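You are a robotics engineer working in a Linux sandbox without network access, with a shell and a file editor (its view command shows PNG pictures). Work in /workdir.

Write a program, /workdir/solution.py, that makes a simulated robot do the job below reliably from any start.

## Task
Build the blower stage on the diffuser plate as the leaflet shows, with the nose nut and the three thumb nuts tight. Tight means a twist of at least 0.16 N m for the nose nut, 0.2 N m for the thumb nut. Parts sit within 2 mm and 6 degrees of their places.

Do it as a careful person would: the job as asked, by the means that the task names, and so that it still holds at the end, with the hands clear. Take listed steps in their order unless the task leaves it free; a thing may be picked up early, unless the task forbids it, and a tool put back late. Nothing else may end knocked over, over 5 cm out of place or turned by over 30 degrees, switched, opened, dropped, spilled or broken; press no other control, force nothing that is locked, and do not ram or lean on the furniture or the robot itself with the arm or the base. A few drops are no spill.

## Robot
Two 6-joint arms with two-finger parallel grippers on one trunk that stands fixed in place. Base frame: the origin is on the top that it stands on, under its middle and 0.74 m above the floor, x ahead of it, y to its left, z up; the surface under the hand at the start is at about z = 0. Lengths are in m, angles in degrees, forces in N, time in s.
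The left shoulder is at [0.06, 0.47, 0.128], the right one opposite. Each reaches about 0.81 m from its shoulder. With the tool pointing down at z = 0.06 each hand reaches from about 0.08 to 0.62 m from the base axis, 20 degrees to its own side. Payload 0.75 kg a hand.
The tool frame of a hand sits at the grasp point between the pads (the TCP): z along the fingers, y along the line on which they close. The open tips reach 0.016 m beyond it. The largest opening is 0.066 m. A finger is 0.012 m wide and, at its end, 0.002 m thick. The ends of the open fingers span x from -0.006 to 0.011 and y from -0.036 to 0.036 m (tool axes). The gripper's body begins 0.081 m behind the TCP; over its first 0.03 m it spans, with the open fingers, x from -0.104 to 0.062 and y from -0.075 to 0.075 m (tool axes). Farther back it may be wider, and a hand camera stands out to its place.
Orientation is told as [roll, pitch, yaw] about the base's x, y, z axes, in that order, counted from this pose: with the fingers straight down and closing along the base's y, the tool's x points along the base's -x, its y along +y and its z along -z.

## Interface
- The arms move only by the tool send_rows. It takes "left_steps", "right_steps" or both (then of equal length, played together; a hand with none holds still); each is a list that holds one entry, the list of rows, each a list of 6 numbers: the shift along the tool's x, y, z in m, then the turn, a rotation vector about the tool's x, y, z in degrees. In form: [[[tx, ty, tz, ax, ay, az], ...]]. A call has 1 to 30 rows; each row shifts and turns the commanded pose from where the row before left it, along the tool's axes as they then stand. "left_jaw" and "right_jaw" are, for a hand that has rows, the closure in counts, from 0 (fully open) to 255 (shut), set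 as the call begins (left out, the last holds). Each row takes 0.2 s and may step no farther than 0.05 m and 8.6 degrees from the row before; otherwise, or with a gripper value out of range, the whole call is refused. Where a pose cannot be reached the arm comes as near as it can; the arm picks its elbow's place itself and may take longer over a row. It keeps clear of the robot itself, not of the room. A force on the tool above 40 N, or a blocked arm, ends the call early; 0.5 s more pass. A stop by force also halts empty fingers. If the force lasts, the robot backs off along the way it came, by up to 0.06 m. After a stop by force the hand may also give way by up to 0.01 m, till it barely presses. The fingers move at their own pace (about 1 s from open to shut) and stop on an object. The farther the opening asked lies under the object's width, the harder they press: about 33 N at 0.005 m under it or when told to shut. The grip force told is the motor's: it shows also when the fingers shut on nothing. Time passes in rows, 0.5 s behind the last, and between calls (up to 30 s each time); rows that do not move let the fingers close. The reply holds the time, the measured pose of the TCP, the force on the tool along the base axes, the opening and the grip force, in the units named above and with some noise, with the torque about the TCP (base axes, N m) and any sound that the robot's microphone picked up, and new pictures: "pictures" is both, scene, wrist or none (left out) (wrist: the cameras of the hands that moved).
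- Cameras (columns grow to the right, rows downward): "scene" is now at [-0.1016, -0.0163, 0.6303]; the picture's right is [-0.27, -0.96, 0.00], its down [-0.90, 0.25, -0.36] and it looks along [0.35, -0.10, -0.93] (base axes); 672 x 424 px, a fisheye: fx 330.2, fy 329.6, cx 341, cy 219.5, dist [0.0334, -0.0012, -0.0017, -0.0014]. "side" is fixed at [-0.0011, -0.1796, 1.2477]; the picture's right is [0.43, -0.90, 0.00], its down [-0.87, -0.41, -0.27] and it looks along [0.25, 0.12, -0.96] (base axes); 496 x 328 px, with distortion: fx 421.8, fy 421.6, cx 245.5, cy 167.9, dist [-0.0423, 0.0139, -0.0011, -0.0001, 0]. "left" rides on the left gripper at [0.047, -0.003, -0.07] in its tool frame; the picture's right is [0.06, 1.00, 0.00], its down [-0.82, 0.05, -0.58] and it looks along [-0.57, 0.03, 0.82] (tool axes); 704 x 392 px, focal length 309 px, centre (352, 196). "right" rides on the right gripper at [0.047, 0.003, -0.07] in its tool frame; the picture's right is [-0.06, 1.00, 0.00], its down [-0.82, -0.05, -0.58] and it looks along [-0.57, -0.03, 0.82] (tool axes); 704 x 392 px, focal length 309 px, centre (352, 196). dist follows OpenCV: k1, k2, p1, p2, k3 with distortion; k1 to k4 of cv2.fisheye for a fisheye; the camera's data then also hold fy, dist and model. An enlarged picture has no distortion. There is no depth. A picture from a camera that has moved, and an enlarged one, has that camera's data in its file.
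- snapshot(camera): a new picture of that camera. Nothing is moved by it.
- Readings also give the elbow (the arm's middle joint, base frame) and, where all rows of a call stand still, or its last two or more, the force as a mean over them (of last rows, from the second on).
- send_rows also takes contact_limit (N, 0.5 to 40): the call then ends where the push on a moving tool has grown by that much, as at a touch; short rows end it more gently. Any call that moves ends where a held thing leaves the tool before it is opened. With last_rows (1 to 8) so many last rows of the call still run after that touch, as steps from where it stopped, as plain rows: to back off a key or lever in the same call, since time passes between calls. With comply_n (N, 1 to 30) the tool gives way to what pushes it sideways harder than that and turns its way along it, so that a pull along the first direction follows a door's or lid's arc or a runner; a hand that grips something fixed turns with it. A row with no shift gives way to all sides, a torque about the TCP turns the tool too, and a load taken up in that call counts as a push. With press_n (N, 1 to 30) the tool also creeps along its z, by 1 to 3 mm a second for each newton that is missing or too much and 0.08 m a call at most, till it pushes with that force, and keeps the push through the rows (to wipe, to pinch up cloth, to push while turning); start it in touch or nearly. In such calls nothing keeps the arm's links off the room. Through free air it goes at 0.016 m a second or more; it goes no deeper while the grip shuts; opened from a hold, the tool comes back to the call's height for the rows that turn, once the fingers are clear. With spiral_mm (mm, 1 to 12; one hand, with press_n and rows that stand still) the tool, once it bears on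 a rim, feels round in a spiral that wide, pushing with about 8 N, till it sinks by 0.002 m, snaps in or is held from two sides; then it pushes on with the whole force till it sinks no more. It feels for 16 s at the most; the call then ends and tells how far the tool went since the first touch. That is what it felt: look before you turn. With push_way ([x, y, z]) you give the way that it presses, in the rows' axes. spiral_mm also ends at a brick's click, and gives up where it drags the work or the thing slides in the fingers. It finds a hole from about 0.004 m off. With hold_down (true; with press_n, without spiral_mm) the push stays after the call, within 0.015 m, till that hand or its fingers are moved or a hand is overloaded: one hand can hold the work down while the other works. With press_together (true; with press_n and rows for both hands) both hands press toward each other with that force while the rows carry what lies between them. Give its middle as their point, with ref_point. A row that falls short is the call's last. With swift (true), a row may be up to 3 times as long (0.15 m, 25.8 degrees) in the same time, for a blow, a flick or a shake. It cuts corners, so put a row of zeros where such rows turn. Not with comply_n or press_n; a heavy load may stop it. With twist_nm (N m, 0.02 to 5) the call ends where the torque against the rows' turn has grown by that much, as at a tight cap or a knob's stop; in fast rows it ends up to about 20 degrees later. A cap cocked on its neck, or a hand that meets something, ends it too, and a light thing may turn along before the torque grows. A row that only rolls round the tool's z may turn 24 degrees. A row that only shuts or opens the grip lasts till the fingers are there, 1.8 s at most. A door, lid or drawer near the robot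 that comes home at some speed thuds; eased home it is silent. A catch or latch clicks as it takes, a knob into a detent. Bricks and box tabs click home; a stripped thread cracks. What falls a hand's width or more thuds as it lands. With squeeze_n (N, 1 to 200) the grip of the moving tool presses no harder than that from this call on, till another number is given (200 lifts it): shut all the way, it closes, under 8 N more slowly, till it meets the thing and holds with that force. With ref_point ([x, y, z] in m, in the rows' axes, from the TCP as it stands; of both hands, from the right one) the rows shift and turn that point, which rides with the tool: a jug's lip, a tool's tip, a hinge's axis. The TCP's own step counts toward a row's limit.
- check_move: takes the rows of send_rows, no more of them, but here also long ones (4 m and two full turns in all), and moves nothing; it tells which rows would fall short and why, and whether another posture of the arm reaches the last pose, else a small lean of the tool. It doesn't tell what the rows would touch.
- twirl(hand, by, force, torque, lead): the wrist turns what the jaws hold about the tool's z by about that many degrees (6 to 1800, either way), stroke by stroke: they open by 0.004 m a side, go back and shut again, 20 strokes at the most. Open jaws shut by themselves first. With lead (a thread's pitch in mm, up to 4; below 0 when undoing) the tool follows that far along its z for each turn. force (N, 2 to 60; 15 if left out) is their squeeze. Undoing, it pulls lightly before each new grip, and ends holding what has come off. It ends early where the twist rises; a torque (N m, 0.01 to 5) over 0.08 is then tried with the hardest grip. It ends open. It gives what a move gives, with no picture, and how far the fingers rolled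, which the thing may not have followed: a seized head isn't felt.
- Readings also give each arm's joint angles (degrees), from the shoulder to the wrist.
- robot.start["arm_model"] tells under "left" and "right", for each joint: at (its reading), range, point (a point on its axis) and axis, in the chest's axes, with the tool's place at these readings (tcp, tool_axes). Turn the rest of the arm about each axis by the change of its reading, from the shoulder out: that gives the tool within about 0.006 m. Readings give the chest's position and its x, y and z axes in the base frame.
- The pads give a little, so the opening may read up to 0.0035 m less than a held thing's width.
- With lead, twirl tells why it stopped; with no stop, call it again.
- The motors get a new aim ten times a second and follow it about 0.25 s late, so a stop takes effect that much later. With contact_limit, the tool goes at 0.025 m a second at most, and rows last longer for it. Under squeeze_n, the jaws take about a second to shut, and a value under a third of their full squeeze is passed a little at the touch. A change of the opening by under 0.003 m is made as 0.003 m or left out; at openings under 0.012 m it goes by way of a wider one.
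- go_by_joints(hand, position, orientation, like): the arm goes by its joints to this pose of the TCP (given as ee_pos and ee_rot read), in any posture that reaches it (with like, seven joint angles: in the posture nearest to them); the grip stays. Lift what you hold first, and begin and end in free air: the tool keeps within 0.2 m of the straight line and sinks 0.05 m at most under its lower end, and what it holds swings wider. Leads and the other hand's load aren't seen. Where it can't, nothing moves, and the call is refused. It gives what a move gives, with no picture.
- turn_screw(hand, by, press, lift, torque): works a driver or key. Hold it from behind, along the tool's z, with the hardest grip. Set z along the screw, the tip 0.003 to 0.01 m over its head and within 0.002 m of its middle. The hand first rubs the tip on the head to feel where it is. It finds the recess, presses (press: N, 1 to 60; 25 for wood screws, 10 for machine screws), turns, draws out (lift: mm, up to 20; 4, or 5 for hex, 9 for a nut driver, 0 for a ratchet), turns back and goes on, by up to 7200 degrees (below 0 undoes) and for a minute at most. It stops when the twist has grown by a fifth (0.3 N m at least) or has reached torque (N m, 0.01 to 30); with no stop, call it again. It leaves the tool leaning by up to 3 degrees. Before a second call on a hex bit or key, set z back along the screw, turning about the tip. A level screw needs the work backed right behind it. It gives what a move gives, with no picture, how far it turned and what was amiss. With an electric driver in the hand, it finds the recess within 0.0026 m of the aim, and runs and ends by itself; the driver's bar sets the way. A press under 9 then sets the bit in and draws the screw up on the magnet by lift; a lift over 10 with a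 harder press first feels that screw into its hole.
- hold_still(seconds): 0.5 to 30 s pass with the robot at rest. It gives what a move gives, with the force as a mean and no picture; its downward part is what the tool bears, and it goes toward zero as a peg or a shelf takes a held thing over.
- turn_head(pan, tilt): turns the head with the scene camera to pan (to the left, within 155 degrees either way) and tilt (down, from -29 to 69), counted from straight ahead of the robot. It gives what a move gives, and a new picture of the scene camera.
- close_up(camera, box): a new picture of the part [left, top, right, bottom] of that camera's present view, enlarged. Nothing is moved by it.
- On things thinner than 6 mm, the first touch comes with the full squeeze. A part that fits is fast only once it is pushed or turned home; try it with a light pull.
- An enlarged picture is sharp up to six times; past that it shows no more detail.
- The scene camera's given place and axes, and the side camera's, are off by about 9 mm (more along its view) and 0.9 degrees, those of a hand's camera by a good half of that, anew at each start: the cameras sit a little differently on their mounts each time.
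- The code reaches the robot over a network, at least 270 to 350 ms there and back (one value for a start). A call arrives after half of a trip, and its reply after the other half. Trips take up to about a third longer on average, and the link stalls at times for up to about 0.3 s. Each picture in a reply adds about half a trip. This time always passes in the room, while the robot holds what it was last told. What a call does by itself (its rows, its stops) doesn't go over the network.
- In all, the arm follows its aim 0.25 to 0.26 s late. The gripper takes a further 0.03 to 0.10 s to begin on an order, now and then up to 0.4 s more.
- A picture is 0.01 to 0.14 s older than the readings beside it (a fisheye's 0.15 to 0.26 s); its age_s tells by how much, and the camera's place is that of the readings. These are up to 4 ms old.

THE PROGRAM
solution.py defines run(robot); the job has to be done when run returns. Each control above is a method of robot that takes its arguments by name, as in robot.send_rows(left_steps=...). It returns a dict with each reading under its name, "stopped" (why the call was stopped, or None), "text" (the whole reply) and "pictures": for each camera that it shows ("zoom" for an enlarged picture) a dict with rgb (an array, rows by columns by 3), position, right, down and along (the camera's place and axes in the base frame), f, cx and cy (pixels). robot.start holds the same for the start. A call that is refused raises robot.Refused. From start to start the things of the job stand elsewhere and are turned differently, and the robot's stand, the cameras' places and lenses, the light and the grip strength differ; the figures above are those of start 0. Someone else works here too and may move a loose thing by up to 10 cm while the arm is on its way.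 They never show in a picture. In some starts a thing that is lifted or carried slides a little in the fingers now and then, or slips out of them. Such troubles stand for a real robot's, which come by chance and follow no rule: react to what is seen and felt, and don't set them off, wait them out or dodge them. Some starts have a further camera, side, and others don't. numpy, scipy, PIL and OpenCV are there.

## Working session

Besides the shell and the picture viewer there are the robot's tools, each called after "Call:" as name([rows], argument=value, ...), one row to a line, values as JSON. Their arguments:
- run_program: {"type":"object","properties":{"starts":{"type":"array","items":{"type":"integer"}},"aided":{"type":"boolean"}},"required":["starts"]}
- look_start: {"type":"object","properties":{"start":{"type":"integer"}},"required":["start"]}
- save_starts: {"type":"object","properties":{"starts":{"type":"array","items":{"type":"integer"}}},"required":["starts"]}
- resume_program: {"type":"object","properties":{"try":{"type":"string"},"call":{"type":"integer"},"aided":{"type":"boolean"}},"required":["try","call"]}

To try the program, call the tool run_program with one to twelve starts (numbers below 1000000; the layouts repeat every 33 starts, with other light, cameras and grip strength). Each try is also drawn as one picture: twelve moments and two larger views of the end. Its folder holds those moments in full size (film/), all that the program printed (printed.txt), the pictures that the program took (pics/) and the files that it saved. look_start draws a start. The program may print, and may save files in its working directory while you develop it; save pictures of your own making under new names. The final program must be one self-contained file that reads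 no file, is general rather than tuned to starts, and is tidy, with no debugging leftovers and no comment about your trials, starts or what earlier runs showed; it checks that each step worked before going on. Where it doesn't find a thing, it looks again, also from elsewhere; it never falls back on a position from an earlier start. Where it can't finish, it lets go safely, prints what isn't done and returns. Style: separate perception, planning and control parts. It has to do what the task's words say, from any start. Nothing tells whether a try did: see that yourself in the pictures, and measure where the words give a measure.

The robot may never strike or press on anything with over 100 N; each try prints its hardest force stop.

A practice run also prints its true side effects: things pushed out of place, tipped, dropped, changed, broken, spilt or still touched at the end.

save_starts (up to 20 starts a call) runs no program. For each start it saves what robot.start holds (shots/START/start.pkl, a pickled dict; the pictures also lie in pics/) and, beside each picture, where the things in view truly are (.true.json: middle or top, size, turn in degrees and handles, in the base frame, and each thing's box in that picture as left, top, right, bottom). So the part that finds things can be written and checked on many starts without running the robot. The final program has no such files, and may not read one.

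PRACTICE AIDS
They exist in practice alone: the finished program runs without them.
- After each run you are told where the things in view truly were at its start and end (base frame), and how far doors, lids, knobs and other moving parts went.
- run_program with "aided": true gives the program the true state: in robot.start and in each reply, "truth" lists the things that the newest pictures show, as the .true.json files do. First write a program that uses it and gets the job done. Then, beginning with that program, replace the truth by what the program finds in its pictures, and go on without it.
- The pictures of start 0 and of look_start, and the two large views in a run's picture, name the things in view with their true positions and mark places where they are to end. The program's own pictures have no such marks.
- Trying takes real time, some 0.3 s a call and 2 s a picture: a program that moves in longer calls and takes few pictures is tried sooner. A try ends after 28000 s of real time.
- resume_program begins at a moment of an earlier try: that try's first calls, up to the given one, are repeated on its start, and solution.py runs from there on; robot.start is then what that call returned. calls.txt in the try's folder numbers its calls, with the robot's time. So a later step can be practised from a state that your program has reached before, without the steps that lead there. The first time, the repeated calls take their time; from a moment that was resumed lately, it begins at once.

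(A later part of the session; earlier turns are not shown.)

View /workdir/v/a.png

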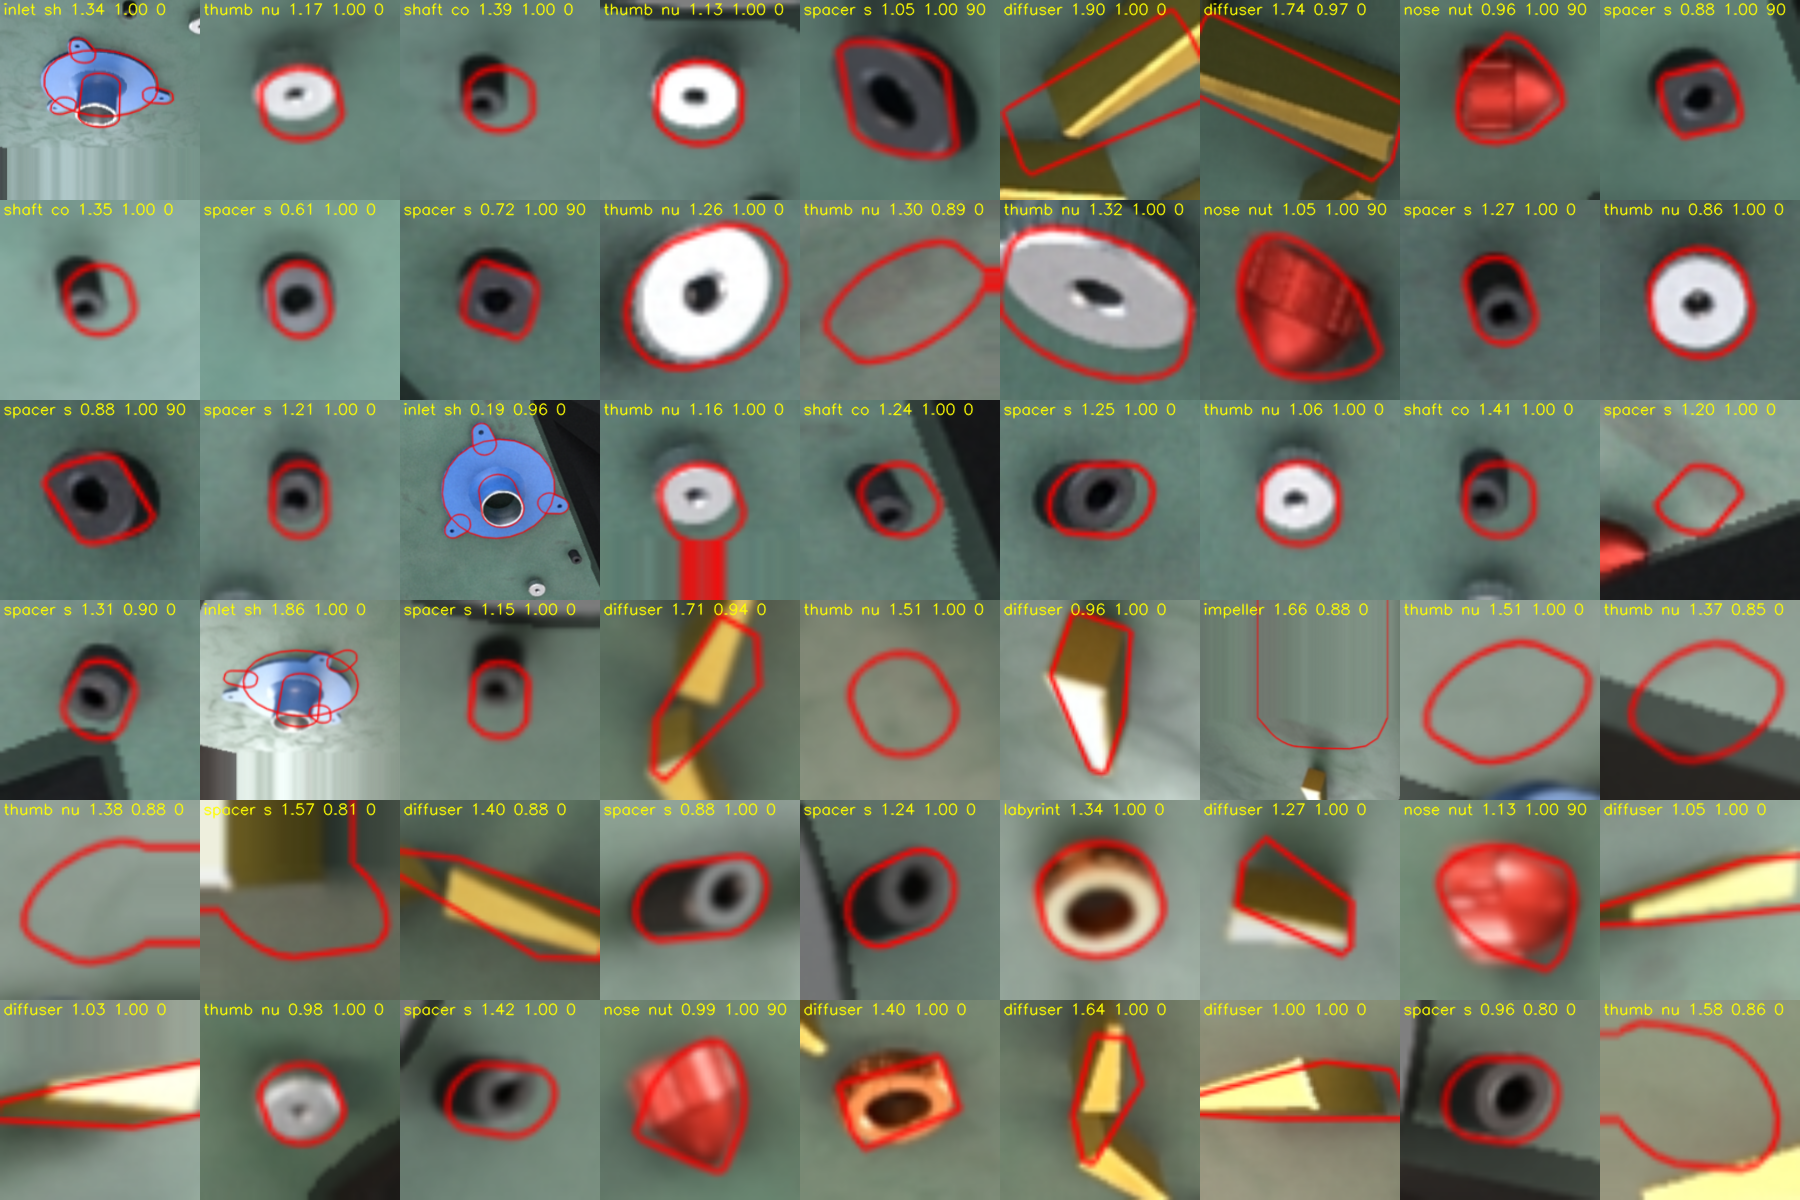

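```bash
cd /workdir; wc -l src/*.py dev/*.py; cat src/a_base.py
```

```text
   124 src/a_base.py
   231 src/b_parts.py
   131 src/c_kin.py
   287 src/d_see.py
   193 src/e_map.py
   163 src/g_plan.py
   199 src/h_ctrl.py
    11 dev/an2.py
    48 dev/an3.py
    26 dev/an4.py
     9 dev/cal0.py
    21 dev/devlib.py
    22 dev/e1.py
    10 dev/e10.py
    30 dev/e11.py
    44 dev/e12.py
    59 dev/e13.py
    29 dev/e2.py
    11 dev/e3.py
    17 dev/e4.py
    60 dev/e5.py
    18 dev/e6.py
    24 dev/e7.py
    27 dev/e8.py
    24 dev/e9.py
    44 dev/kept.py
    14 dev/m1.py
    32 dev/m2.py
    35 dev/m3.py
    18 dev/m4.py
    32 dev/m5.py
    25 dev/m6.py
    87 dev/platefit0.py
     4 dev/res13.py
    35 dev/s1.py
    83 dev/shapes0.py
    26 dev/vis.py
    54 dev/xhelp.py
    35 dev/xins.py
    80 dev/xlib.py
  2422 total
"""Builds the blower stage on the diffuser plate."""
import functools
import math

import cv2
import numpy as np
from scipy.ndimage import gaussian_filter1d
from scipy.optimize import least_squares
from scipy.spatial import ConvexHull
from scipy.spatial.transform import Rotation

MM = 1e-3
DEG = math.pi / 180
UP = np.array([0.0, 0.0, 1.0])


class Trouble(Exception):
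    """A step did not work."""


# ======================================================================================
# Geometry. Poses are 4 x 4 matrices; lengths are in m and angles in radians.
# ======================================================================================

def rot(vector):
    return cv2.Rodrigues(np.asarray(vector, float))[0]


def rotvec(matrix):
    return Rotation.from_matrix(matrix).as_rotvec()


def rot_x(angle):
    c, s = math.cos(angle), math.sin(angle)
    return np.array([[1, 0, 0], [0, c, -s], [0, s, c]])


def rot_y(angle):
    c, s = math.cos(angle), math.sin(angle)
    return np.array([[c, 0, s], [0, 1, 0], [-s, 0, c]])


def rot_z(angle):
    c, s = math.cos(angle), math.sin(angle)
    return np.array([[c, -s, 0], [s, c, 0], [0, 0, 1]])


def pose(rotation=None, position=(0, 0, 0)):
    matrix = np.eye(4)
    if rotation is not None:
        matrix[:3, :3] = rotation
    matrix[:3, 3] = position
    return matrix


def inverse(frame):
    return pose(frame[:3, :3].T, -frame[:3, :3].T @ frame[:3, 3])


def transform(frame, points):
    return np.asarray(points, float) @ frame[:3, :3].T + frame[:3, 3]


def nudged(frame, step):
    """The frame after a shift step[:3] and a turn step[3:], both in its own axes."""
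    return frame @ pose(rot(step[3:]), step[:3])


def step_between(first, second):
    """The step that nudges the first frame into the second."""
    change = inverse(first) @ second
    return np.r_[change[:3, 3], rotvec(change[:3, :3])]


def shifted(frame, shift):
    return pose(frame[:3, :3], frame[:3, 3] + shift)


def raised(frame, height):
    return shifted(frame, UP * height)


def heading(angle):
    return np.array([math.cos(angle), math.sin(angle), 0.0])


def yaw_of(frame):
    return math.atan2(frame[1, 0], frame[0, 0])


def tilt_of(frame):
    return math.acos(np.clip(frame[2, 2], -1, 1))


def wrap(angle, period=2 * math.pi):
    return (angle + period / 2) % period - period / 2


def unit(vectors):
    return vectors / np.maximum(np.linalg.norm(vectors, axis=-1, keepdims=True), 1e-12)


def circle(radius, height, count):
    angles = np.arange(count) * 2 * math.pi / count
    return np.c_[radius * np.cos(angles), radius * np.sin(angles), np.full(count, height)]


def drum(radius, height):
    """The corners of an upright cylinder."""
    return np.vstack([circle(radius, 0, 24), circle(radius, height, 24)])


def box(xs, ys, zs):
    """The corners of a box, which is given in mm."""
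    return np.array([[x, y, z] for x in xs for y in ys for z in zs]) * MM


FINGERS_DOWN = np.diag([-1.0, 1.0, -1.0])


def tool_down(position, yaw, lean=0.0):
    """A tool pose with the fingers down, leant about their closing line."""
    return pose(rot_z(yaw) @ FINGERS_DOWN @ rot_y(lean), position)
```

```bash
cd /workdir; cat src/b_parts.py src/c_kin.py
```

```text
def border(corners, spacing, margin=1.2 * MM):
    """Points along a closed polygon, and the way that it runs at each."""
    return joined([line(a, b, spacing, margin) for a, b in zip(corners, np.roll(corners, -1, 0))])


def line(first, second, spacing, margin):
    length = np.linalg.norm(second - first)
    margin = min(margin, length / 3)
    steps = np.linspace(margin, length - margin, max(2, round(length / spacing)))
    return first + unit(second - first) * steps[:, None], np.tile(unit(second - first), (len(steps), 1))


def ring(radius, height, count):
    """Points along a level circle, anticlockwise, and the way that it runs at each."""
    points = circle(radius, height, count)
    return points, unit(np.cross(UP, points))


def joined(lines):
    return tuple(np.vstack(column) for column in zip(*lines))


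def wedge(length, thin, thick, height=0.0):
    """The corners of a wedge, anticlockwise; its thick end points along x."""
    return np.array([[length / 2, -thick / 2, height], [length / 2, thick / 2, height],
                     [-length / 2, thin / 2, height], [-length / 2, -thin / 2, height]])


# ======================================================================================
# The things. The plate's frame is the world: its origin is on the bench under the shaft,
# and its x points to a stud. A part's origin is the middle of its underside.
# ======================================================================================

class Turned:
    """A part that is round about its z. Its profile is given as (radius, height) in mm."""

    CELL = 0.1 * MM

    def __init__(self, profile, rims, tiers=()):
        self.profile = np.array(profile, float) * MM
        self.radius, self.height = self.profile.max(0)
        self.lines = [ring(r, z, int(np.clip(r / (0.3 * MM), 24, 96))) for r, z in self.profile[list(rims)]]
        self.hull = np.vstack([circle(r, z, 20) for r, z in self.profile])
        self.hull = self.hull[ConvexHull(self.hull).vertices]
        self.tiers = [drum(r * MM, z * MM) for r, z in tiers] or [self.hull]
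        self.pieces = [self.hull]
        section = np.zeros((round(self.height / self.CELL) + 5, round(self.radius / self.CELL) + 3), np.uint8)
        cv2.fillPoly(section, [np.round((self.profile / self.CELL + [0, 2]) * 16).astype(np.int32)], 1, shift=4)
        self.section = cv2.erode(section, np.ones((3, 3), np.uint8))

    def edges(self, eye):
        """The rims and the outline that are seen from a point: their points and their ways."""
        lines = list(self.lines)
        distance, bearing = math.hypot(eye[0], eye[1]), math.atan2(eye[1], eye[0])
        for (r0, z0), (r1, z1) in zip(self.profile, self.profile[1:]):
            if z1 - z0 > 1.9 * MM:
                cosine = (r0 + (r1 - r0) * (eye[2] - z0) / (z1 - z0)) / max(distance, MM)
                for side in (-1, 1) if abs(cosine) < 1 else ():
                    way = heading(bearing + side * math.acos(cosine))
                    lines.append(line(way * r0 + UP * z0, way * r1 + UP * z1, 1.5 * MM, 0.8 * MM))
        points, ways = joined(lines)
        rays = points[:, None] + unit(eye - points)[:, None] * np.geomspace(0.4 * MM, 80 * MM, 30)[:, None]
        rows = np.clip(rays[..., 2] / self.CELL + 2.5, 0, self.section.shape[0] - 1).astype(int)
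        columns = np.clip(np.hypot(rays[..., 0], rays[..., 1]) / self.CELL + 0.5,
                          0, self.section.shape[1] - 1).astype(int)
        seen = ~self.section[rows, columns].any(1)
        return points[seen], ways[seen]


def sleeve(bore, radius, height):
    return Turned([(bore, 1), (bore + 1, 0), (radius - 1, 0), (radius, 1), (radius, height - 1),
                   (radius - 1, height), (bore + 1, height), (bore, height - 1)], [0, 2, 3, 4, 5, 6, 7])


class Impeller(Turned):
    """A disc with a hub. Its blades count toward its outline only."""

    def __init__(self):
        super().__init__([(4.3, 0), (40, 0), (40, 4), (20, 8), (10, 22), (9, 32), (9, 45), (8, 46), (4.3, 46)],
                         [2, 6, 7, 8], [(41, 32), (9, 46)])
        self.pieces = [np.vstack([self.hull, circle(39 * MM, 14 * MM, 20), circle(22 * MM, 32 * MM, 20)])]


class Shroud(Turned):
    """A disc with a neck, and three lugs for the studs."""

    def __init__(self):
        super().__init__([(40, 0), (80, 0), (80, 5.9), (38, 5.9), (27, 18), (27, 45), (26, 46), (24.2, 46),
                          (24, 18)], [2, 5, 7], [(80, 6), (38, 18), (27, 46)])
        top = 5.9 * MM
        points, ways = self.lines[0]
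        between = abs(wrap(np.arctan2(points[:, 1], points[:, 0]), 120 * DEG)) > 13 * DEG
        self.lines[0] = points[between], ways[between]
        points, ways = ring(12.1 * MM, top, 24)
        outer = points[:, 0] > 4 * MM
        lug = joined([ring(3.2 * MM, top, 12), (points[outer], ways[outer])]
                     + [line(np.array([3.8, 11.5 * side, 5.9]) * MM, np.array([-14, 15.5 * side, 5.9]) * MM,
                             2.5 * MM, 2 * MM) for side in (-1, 1)])
        for stud in STUDS:
            seat = pose(rot_z(math.atan2(stud[1], stud[0])), stud)
            self.lines.append((transform(seat, lug[0]), lug[1] @ seat[:3, :3].T))
            self.tiers.append(transform(seat, np.vstack([drum(12.1 * MM, top), drum(15.5 * MM, top) - [16 * MM, 0, 0]])))
        self.pieces = self.tiers[:1] + self.tiers[2:]
        self.hull = np.vstack(self.tiers[3:] + [self.hull])
        self.hull = self.hull[ConvexHull(self.hull).vertices]
        self.radius = STUD_CIRCLE + 12.1 * MM


class Vane:
    """A wedge with chamfered top and bottom edges."""

    def __init__(self):
        self.radius, self.height = 20 * MM, 21 * MM
        inner, outer = np.array([36.3, 2.35, 10]) * MM, np.array([38, 4, 12]) * MM
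        rings = [wedge(*inner), wedge(*outer, 1.25 * MM), wedge(*outer, 19.75 * MM), wedge(*inner, 21 * MM)]
        self.lines = joined([border(corners, 1.8 * MM) for corners in rings]
                            + [line(a, b, 1.8 * MM, 1.2 * MM) for a, b in zip(rings[1], rings[2])])
        self.hull = np.vstack(rings)
        self.tiers = self.pieces = [self.hull]
        self.faces = ConvexHull(self.hull).equations

    def edges(self, eye):
        points, ways = self.lines
        ahead = points + unit(eye - points) * 0.5 * MM
        seen = (ahead @ self.faces[:, :3].T + self.faces[:, 3]).max(1) > 0
        return points[seen], ways[seen]


class Kind:
    """A kind of part.

    Its width and the fingertips' height (in mm) tell where it is held. Its seats are where it belongs, its
    entries the heights at which it has to be in line on the way down, its attitudes the ways that it can rest.
    """

    def __init__(self, name, shape, colour, width, tips, seats, entries, lying=None):
        self.name, self.shape, self.colour = name, shape, colour
        self.width, self.tips = width * MM, tips * MM
        self.seats, self.entries = seats, entries
        self.attitudes = [np.eye(4)]
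        if lying is not None:
            self.attitudes.append(pose(lying, -UP * (shape.hull @ lying[2]).min()))


PLATE_TOP = 50 * MM
PLATE_RADIUS = 106 * MM
BORE_RADIUS, BORE_FLOOR = 42.85 * MM, 32 * MM
FLANGE_TOP, SHAFT_TOP, STUD_TOP = 35.5 * MM, 102.4 * MM, 89.5 * MM
POCKET_CORNERS = wedge(38.8 * MM, 4.72 * MM, 12.89 * MM)
POCKET_DEPTH = 6 * MM
POCKETS = [pose(rot_z((55.05 + 40 * k) * DEG), 60.4 * MM * heading((40 * k - 2.3) * DEG) + UP * PLATE_TOP)
           for k in range(9)]
STUD_CIRCLE = 94.05 * MM
STUDS = [STUD_CIRCLE * heading(120 * DEG * k) for k in range(3)]

COLLAR_TOP, HUB_TOP, SPACER_TOP, LUG_TOP = 45.7 * MM, 91.8 * MM, 66 * MM, 72 * MM
ON_ITS_SIDE = rot_y(90 * DEG)


def on_shaft(height):
    return [pose(None, UP * height)]


def on_studs(height):
    return [pose(None, stud + UP * height) for stud in STUDS]


VANE = Kind("diffuser vane", Vane(), "brass", 38, 10, [raised(pocket, -POCKET_DEPTH) for pocket in POCKETS],
            [PLATE_TOP], rot_x(90 * DEG) @ rot_z(6 * DEG))
COLLAR = Kind("shaft collar", sleeve(4.33, 11, 10), "dark", 22, 3, on_shaft(FLANGE_TOP), [SHAFT_TOP])
SEAL = Kind("labyrinth seal", sleeve(12.33, 20.5, 12), "orange", 41, 4, on_shaft(BORE_FLOOR),
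            [COLLAR_TOP, FLANGE_TOP])
IMPELLER = Kind("impeller", Impeller(), "bright", 18, 36, on_shaft(COLLAR_TOP), [SHAFT_TOP])
NOSE_NUT = Kind("nose nut", Turned([(4.2, 1), (5.2, 0), (10, 0), (11.35, 1.1), (11.35, 12), (10.8, 13.2), (10, 16.5),
                                    (8.2, 20), (5.3, 23.5), (2.7, 25.5), (0, 26.3), (0, 13), (4.2, 13)], range(5)),
                "red", 22, 3, on_shaft(HUB_TOP), [SHAFT_TOP], ON_ITS_SIDE)
SPACER = Kind("spacer sleeve", sleeve(3.35, 8, 16), "dark", 16, 5, on_studs(PLATE_TOP), [STUD_TOP], ON_ITS_SIDE)
SHROUD = Kind("inlet shroud", Shroud(), "blue", 54, 28, on_shaft(SPACER_TOP), [STUD_TOP])
THUMB_NUT = Kind("thumb nut", Turned([(3.3, 0), (8, 0), (8, 4), (13, 4), (13, 13), (12, 14), (4.35, 14), (3.3, 13)],
                                     [1, 3, 4, 5, 6, 7]), "bright", 26, 4.5, on_studs(LUG_TOP), [STUD_TOP])
KINDS = [VANE, COLLAR, SEAL, IMPELLER, NOSE_NUT, SPACER, SHROUD, THUMB_NUT]

PLATE_BODIES = ([box((-105, 105), (-105, 105), (0, 18)), drum(BORE_RADIUS, BORE_FLOOR), drum(4 * MM, SHAFT_TOP)]
                + [drum(3 * MM, STUD_TOP) + stud for stud in STUDS]
                + [np.array([radius * heading(angle + side * 7.5 * DEG) + UP * height for side in (-1, 0, 1)
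                             for radius in (BORE_RADIUS, PLATE_RADIUS) for height in (0, PLATE_TOP)])
                   for angle in np.arange(0, 360, 15) * DEG])
LEAFLET_WIDTH = 430 * MM
LEAFLET_SLABS = [box((0.575 * z - 3, 310 - 0.575 * z), (-222, 222), (z, z + 10)) for z in range(0, 270, 10)]

# The robot's feet and mast, in its base frame.
ROBOT_FEET = ([drum(radius, height) + [0.06, side, 0] for side in (-0.47, 0.47)
               for radius, height in ((0.104, 0.01), (0.066, 0.15))]
              + [drum(0.05, 0.01) + [0.007, 0, 0], drum(0.03, 0.06) + [0.007, 0, 0]]
              + [drum(0.022, z + 0.05) + [0.007 - 0.17 * z, 0, 0] for z in np.arange(0.05, 0.6, 0.05)])

# The gripper, in the tool frame. A finger's y counts outward from its tip's inner face.
FULL_OPENING = 66 * MM
TIPS = np.array([3.8, 0, 15.5]) * MM
FINGER_BLADE = np.array([[x, y, z] for z, xs, ys in ((16, (-1.5, 9.8), (0, 2.2)), (-42, (-18, 21), (3.5, 22)))
                         for x in xs for y in ys]) * MM
FINGER_ROOT = np.array([[x, y, z] for x in (-20, 22) for y in (4, 58) for z in (-39, -60)]) * MM


def fingers(tool, opening):
    """The convex pieces of the two fingers."""
    return [transform(tool, (piece + [0, opening / 2, 0]) * [1, side, 1])
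            for piece in (FINGER_BLADE, FINGER_ROOT) for side in (-1, 1)]



@functools.lru_cache(None)
def finger_cloud(opening):
    """Points on the fingers, close enough together that no stud passes between them."""
    tip, knee = FINGER_BLADE[:4], FINGER_BLADE[4:]
    finger = np.vstack([border((tip + (knee - tip) * share)[[0, 1, 3, 2]], 5 * MM, 0)[0]
                        for share in np.linspace(0, 1, 9) ** 1.5])
    return np.vstack([(finger + [0, opening / 2, 0]) * [1, side, 1] for side in (-1, 1)])


def block(xs, ys, zs):
    """Points on the faces of a box, which is given in mm."""
    axes = [np.linspace(*span, 2 + int((span[1] - span[0]) / 18)) for span in (xs, ys, zs)]
    grid = np.stack(np.meshgrid(*axes), -1).reshape(-1, 3)
    return grid[((grid == grid.min(0)) | (grid == grid.max(0))).any(1)] * MM


HAND_CLOUD = np.vstack([block((-104, 62), (-75, 75), (-111, -81)), block((-20, 22), (-72, 72), (-60, -40)),
                        block((30, 70), (-24, 24), (-100, -62)), block((-45, 45), (-45, 45), (-230, -125))])
HAND_CAMERA = {"rgb": np.zeros((392, 704, 3), np.float32), "f": 309, "cx": 352, "cy": 196}

# ======================================================================================
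# Kinematics: the arms as they are read, and as the hand cameras show them to be.
# ======================================================================================

UPPER_ARM = np.array([0.05955, 0.0, 0.3])
FOREARM = 0.3
HAND = 0.1998
ELBOW_CRANK = math.atan2(UPPER_ARM[0], UPPER_ARM[2])
JOINT_LOW = np.radians([-175, -100, 14, -170, -100, -172])
JOINT_HIGH = np.radians([175, 68, 170, 170, 122, 172])


def arm_frames(joints):
    """The elbow, the wrist and the tool pose, seen from the shoulder."""
    axes = rot_z(joints[0]) @ rot_y(joints[1])
    elbow = axes @ UPPER_ARM
    axes = axes @ rot_y(joints[2])
    wrist = elbow + axes[:, 2] * FOREARM
    axes = axes @ rot_z(joints[3]) @ rot_y(joints[4]) @ rot_z(joints[5])
    return elbow, wrist, pose(axes, wrist + axes[:, 2] * HAND)


def forward(joints):
    return arm_frames(joints)[2]


def shoulder_and_elbow(reach, height):
    """The two joint angles that bring the wrist to this reach and height, or None."""
    upper = np.linalg.norm(UPPER_ARM)
    cosine = (reach ** 2 + height ** 2 - upper ** 2 - FOREARM ** 2) / (2 * upper * FOREARM)
    if abs(cosine) > 1:
        return None
    bend = math.acos(cosine)
    inner = math.atan2(FOREARM * math.sin(bend), upper + FOREARM * math.cos(bend))
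    return math.atan2(reach, height) - inner - ELBOW_CRANK, bend + ELBOW_CRANK


def backward(tool):
    """The joints for a tool pose seen from the shoulder, or None."""
    wrist = tool[:3, 3] - tool[:3, 2] * HAND
    pair = shoulder_and_elbow(math.hypot(wrist[0], wrist[1]), wrist[2])
    if pair is None:
        return None
    waist = math.atan2(wrist[1], wrist[0])
    rest = (rot_z(waist) @ rot_y(sum(pair))).T @ tool[:3, :3]
    return np.array([waist, *pair, math.atan2(rest[1, 2], rest[0, 2]),
                     math.acos(np.clip(rest[2, 2], -1, 1)), math.atan2(rest[2, 1], -rest[2, 0])])


def blend(first, second, share):
    """Joints between two postures, such that the wrist keeps its level and the tool its lean."""
    joints = first + (second - first) * share
    wrist_a, wrist_b = arm_frames(first)[1], arm_frames(second)[1]
    ends = np.array([[math.hypot(w[0], w[1]), w[2]] for w in (wrist_a, wrist_b)])
    pair = shoulder_and_elbow(*(ends[0] + (ends[1] - ends[0]) * share))
    if pair is not None:
        joints[4] += joints[1] + joints[2] - sum(pair)
        joints[1:3] = pair
    return joints


def camera_mount(side):
    """Where a hand's camera is meant to sit in the tool frame."""
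    sign = 1 if side == "right" else -1
    along = unit(np.array([-0.574, -0.035 * sign, 0.818]))
    right = unit(np.array([-0.060 * sign, 0.998, 0.001 * sign]))
    down = unit(np.cross(along, right))
    return pose(np.c_[np.cross(down, along), down, along], [0.0473, 0.0028 * sign, -0.0702])


class ArmModel:
    """Maps an arm's joint readings to true poses in the plate's frame.

    The unknowns are the joints' offsets, their sag, the shoulder's pose and the camera's seat.
    They are fitted to the camera poses that pictures of the plate give.
    """

    SPREAD = np.r_[np.radians([1.5, 1.5, 1.5, 4, 4, 4]), np.radians([0.3, 0.3, 0.3]),
                   [0.015] * 3, np.radians([0.7, 0.7, 1.5]), [0.004] * 3, np.radians([0.5] * 3)]
    FLOOR = np.r_[[0.15 * MM] * 3, [0.04 * DEG] * 3]

    def __init__(self, side, shoulder):
        self.rough_base, self.rough_mount = shoulder, camera_mount(side)
        self.sightings = []
        self._adopt(np.zeros(len(self.SPREAD)))

    def _adopt(self, unknowns):
        self.unknowns = unknowns
        values = unknowns * self.SPREAD
        self.offsets, self.sag = values[:6], values[6:9]
        self.base = nudged(self.rough_base, values[9:15])
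        self.mount = nudged(self.rough_mount, values[15:21])

    def _error(self, joints):
        upper, fore = math.sin(joints[1] + ELBOW_CRANK), math.sin(joints[1] + joints[2])
        hand = math.sin(joints[1] + joints[2] + joints[4])
        return self.offsets + np.array([0, self.sag[0] * (upper + 0.6 * fore), self.sag[1] * fore,
                                        0, self.sag[2] * hand, 0])

    def tool(self, joints):
        return self.base @ forward(joints + self._error(joints))

    def camera(self, joints):
        return self.tool(joints) @ self.mount

    def links(self, joints):
        """The true places of the shoulder, the elbow and the wrist."""
        elbow, wrist, _ = arm_frames(joints + self._error(joints))
        return transform(self.base, [np.zeros(3), elbow, wrist])

    def joints(self, tool):
        """The readings at which the tool truly has this pose, or None if it is out of reach."""
        true = backward(inverse(self.base) @ tool)
        if true is None:
            return None
        joints = true - self._error(true - self._error(true))
        return joints if np.all((joints > JOINT_LOW) & (joints < JOINT_HIGH)) else None

    def learn(self, joints, camera, covariance):
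        """Takes in one camera pose, seen at these joint readings, and fits the unknowns anew."""
        weight = np.linalg.cholesky(np.linalg.inv(covariance + np.diag(self.FLOOR ** 2))).T
        self.sightings.append((joints, camera, weight))

        def misfit(unknowns):
            self._adopt(unknowns)
            return np.concatenate([unknowns] + [w @ step_between(seen, self.camera(q))
                                                for q, seen, w in self.sightings])

        self._adopt(least_squares(misfit, self.unknowns, loss="soft_l1", f_scale=3, max_nfev=8).x)
```

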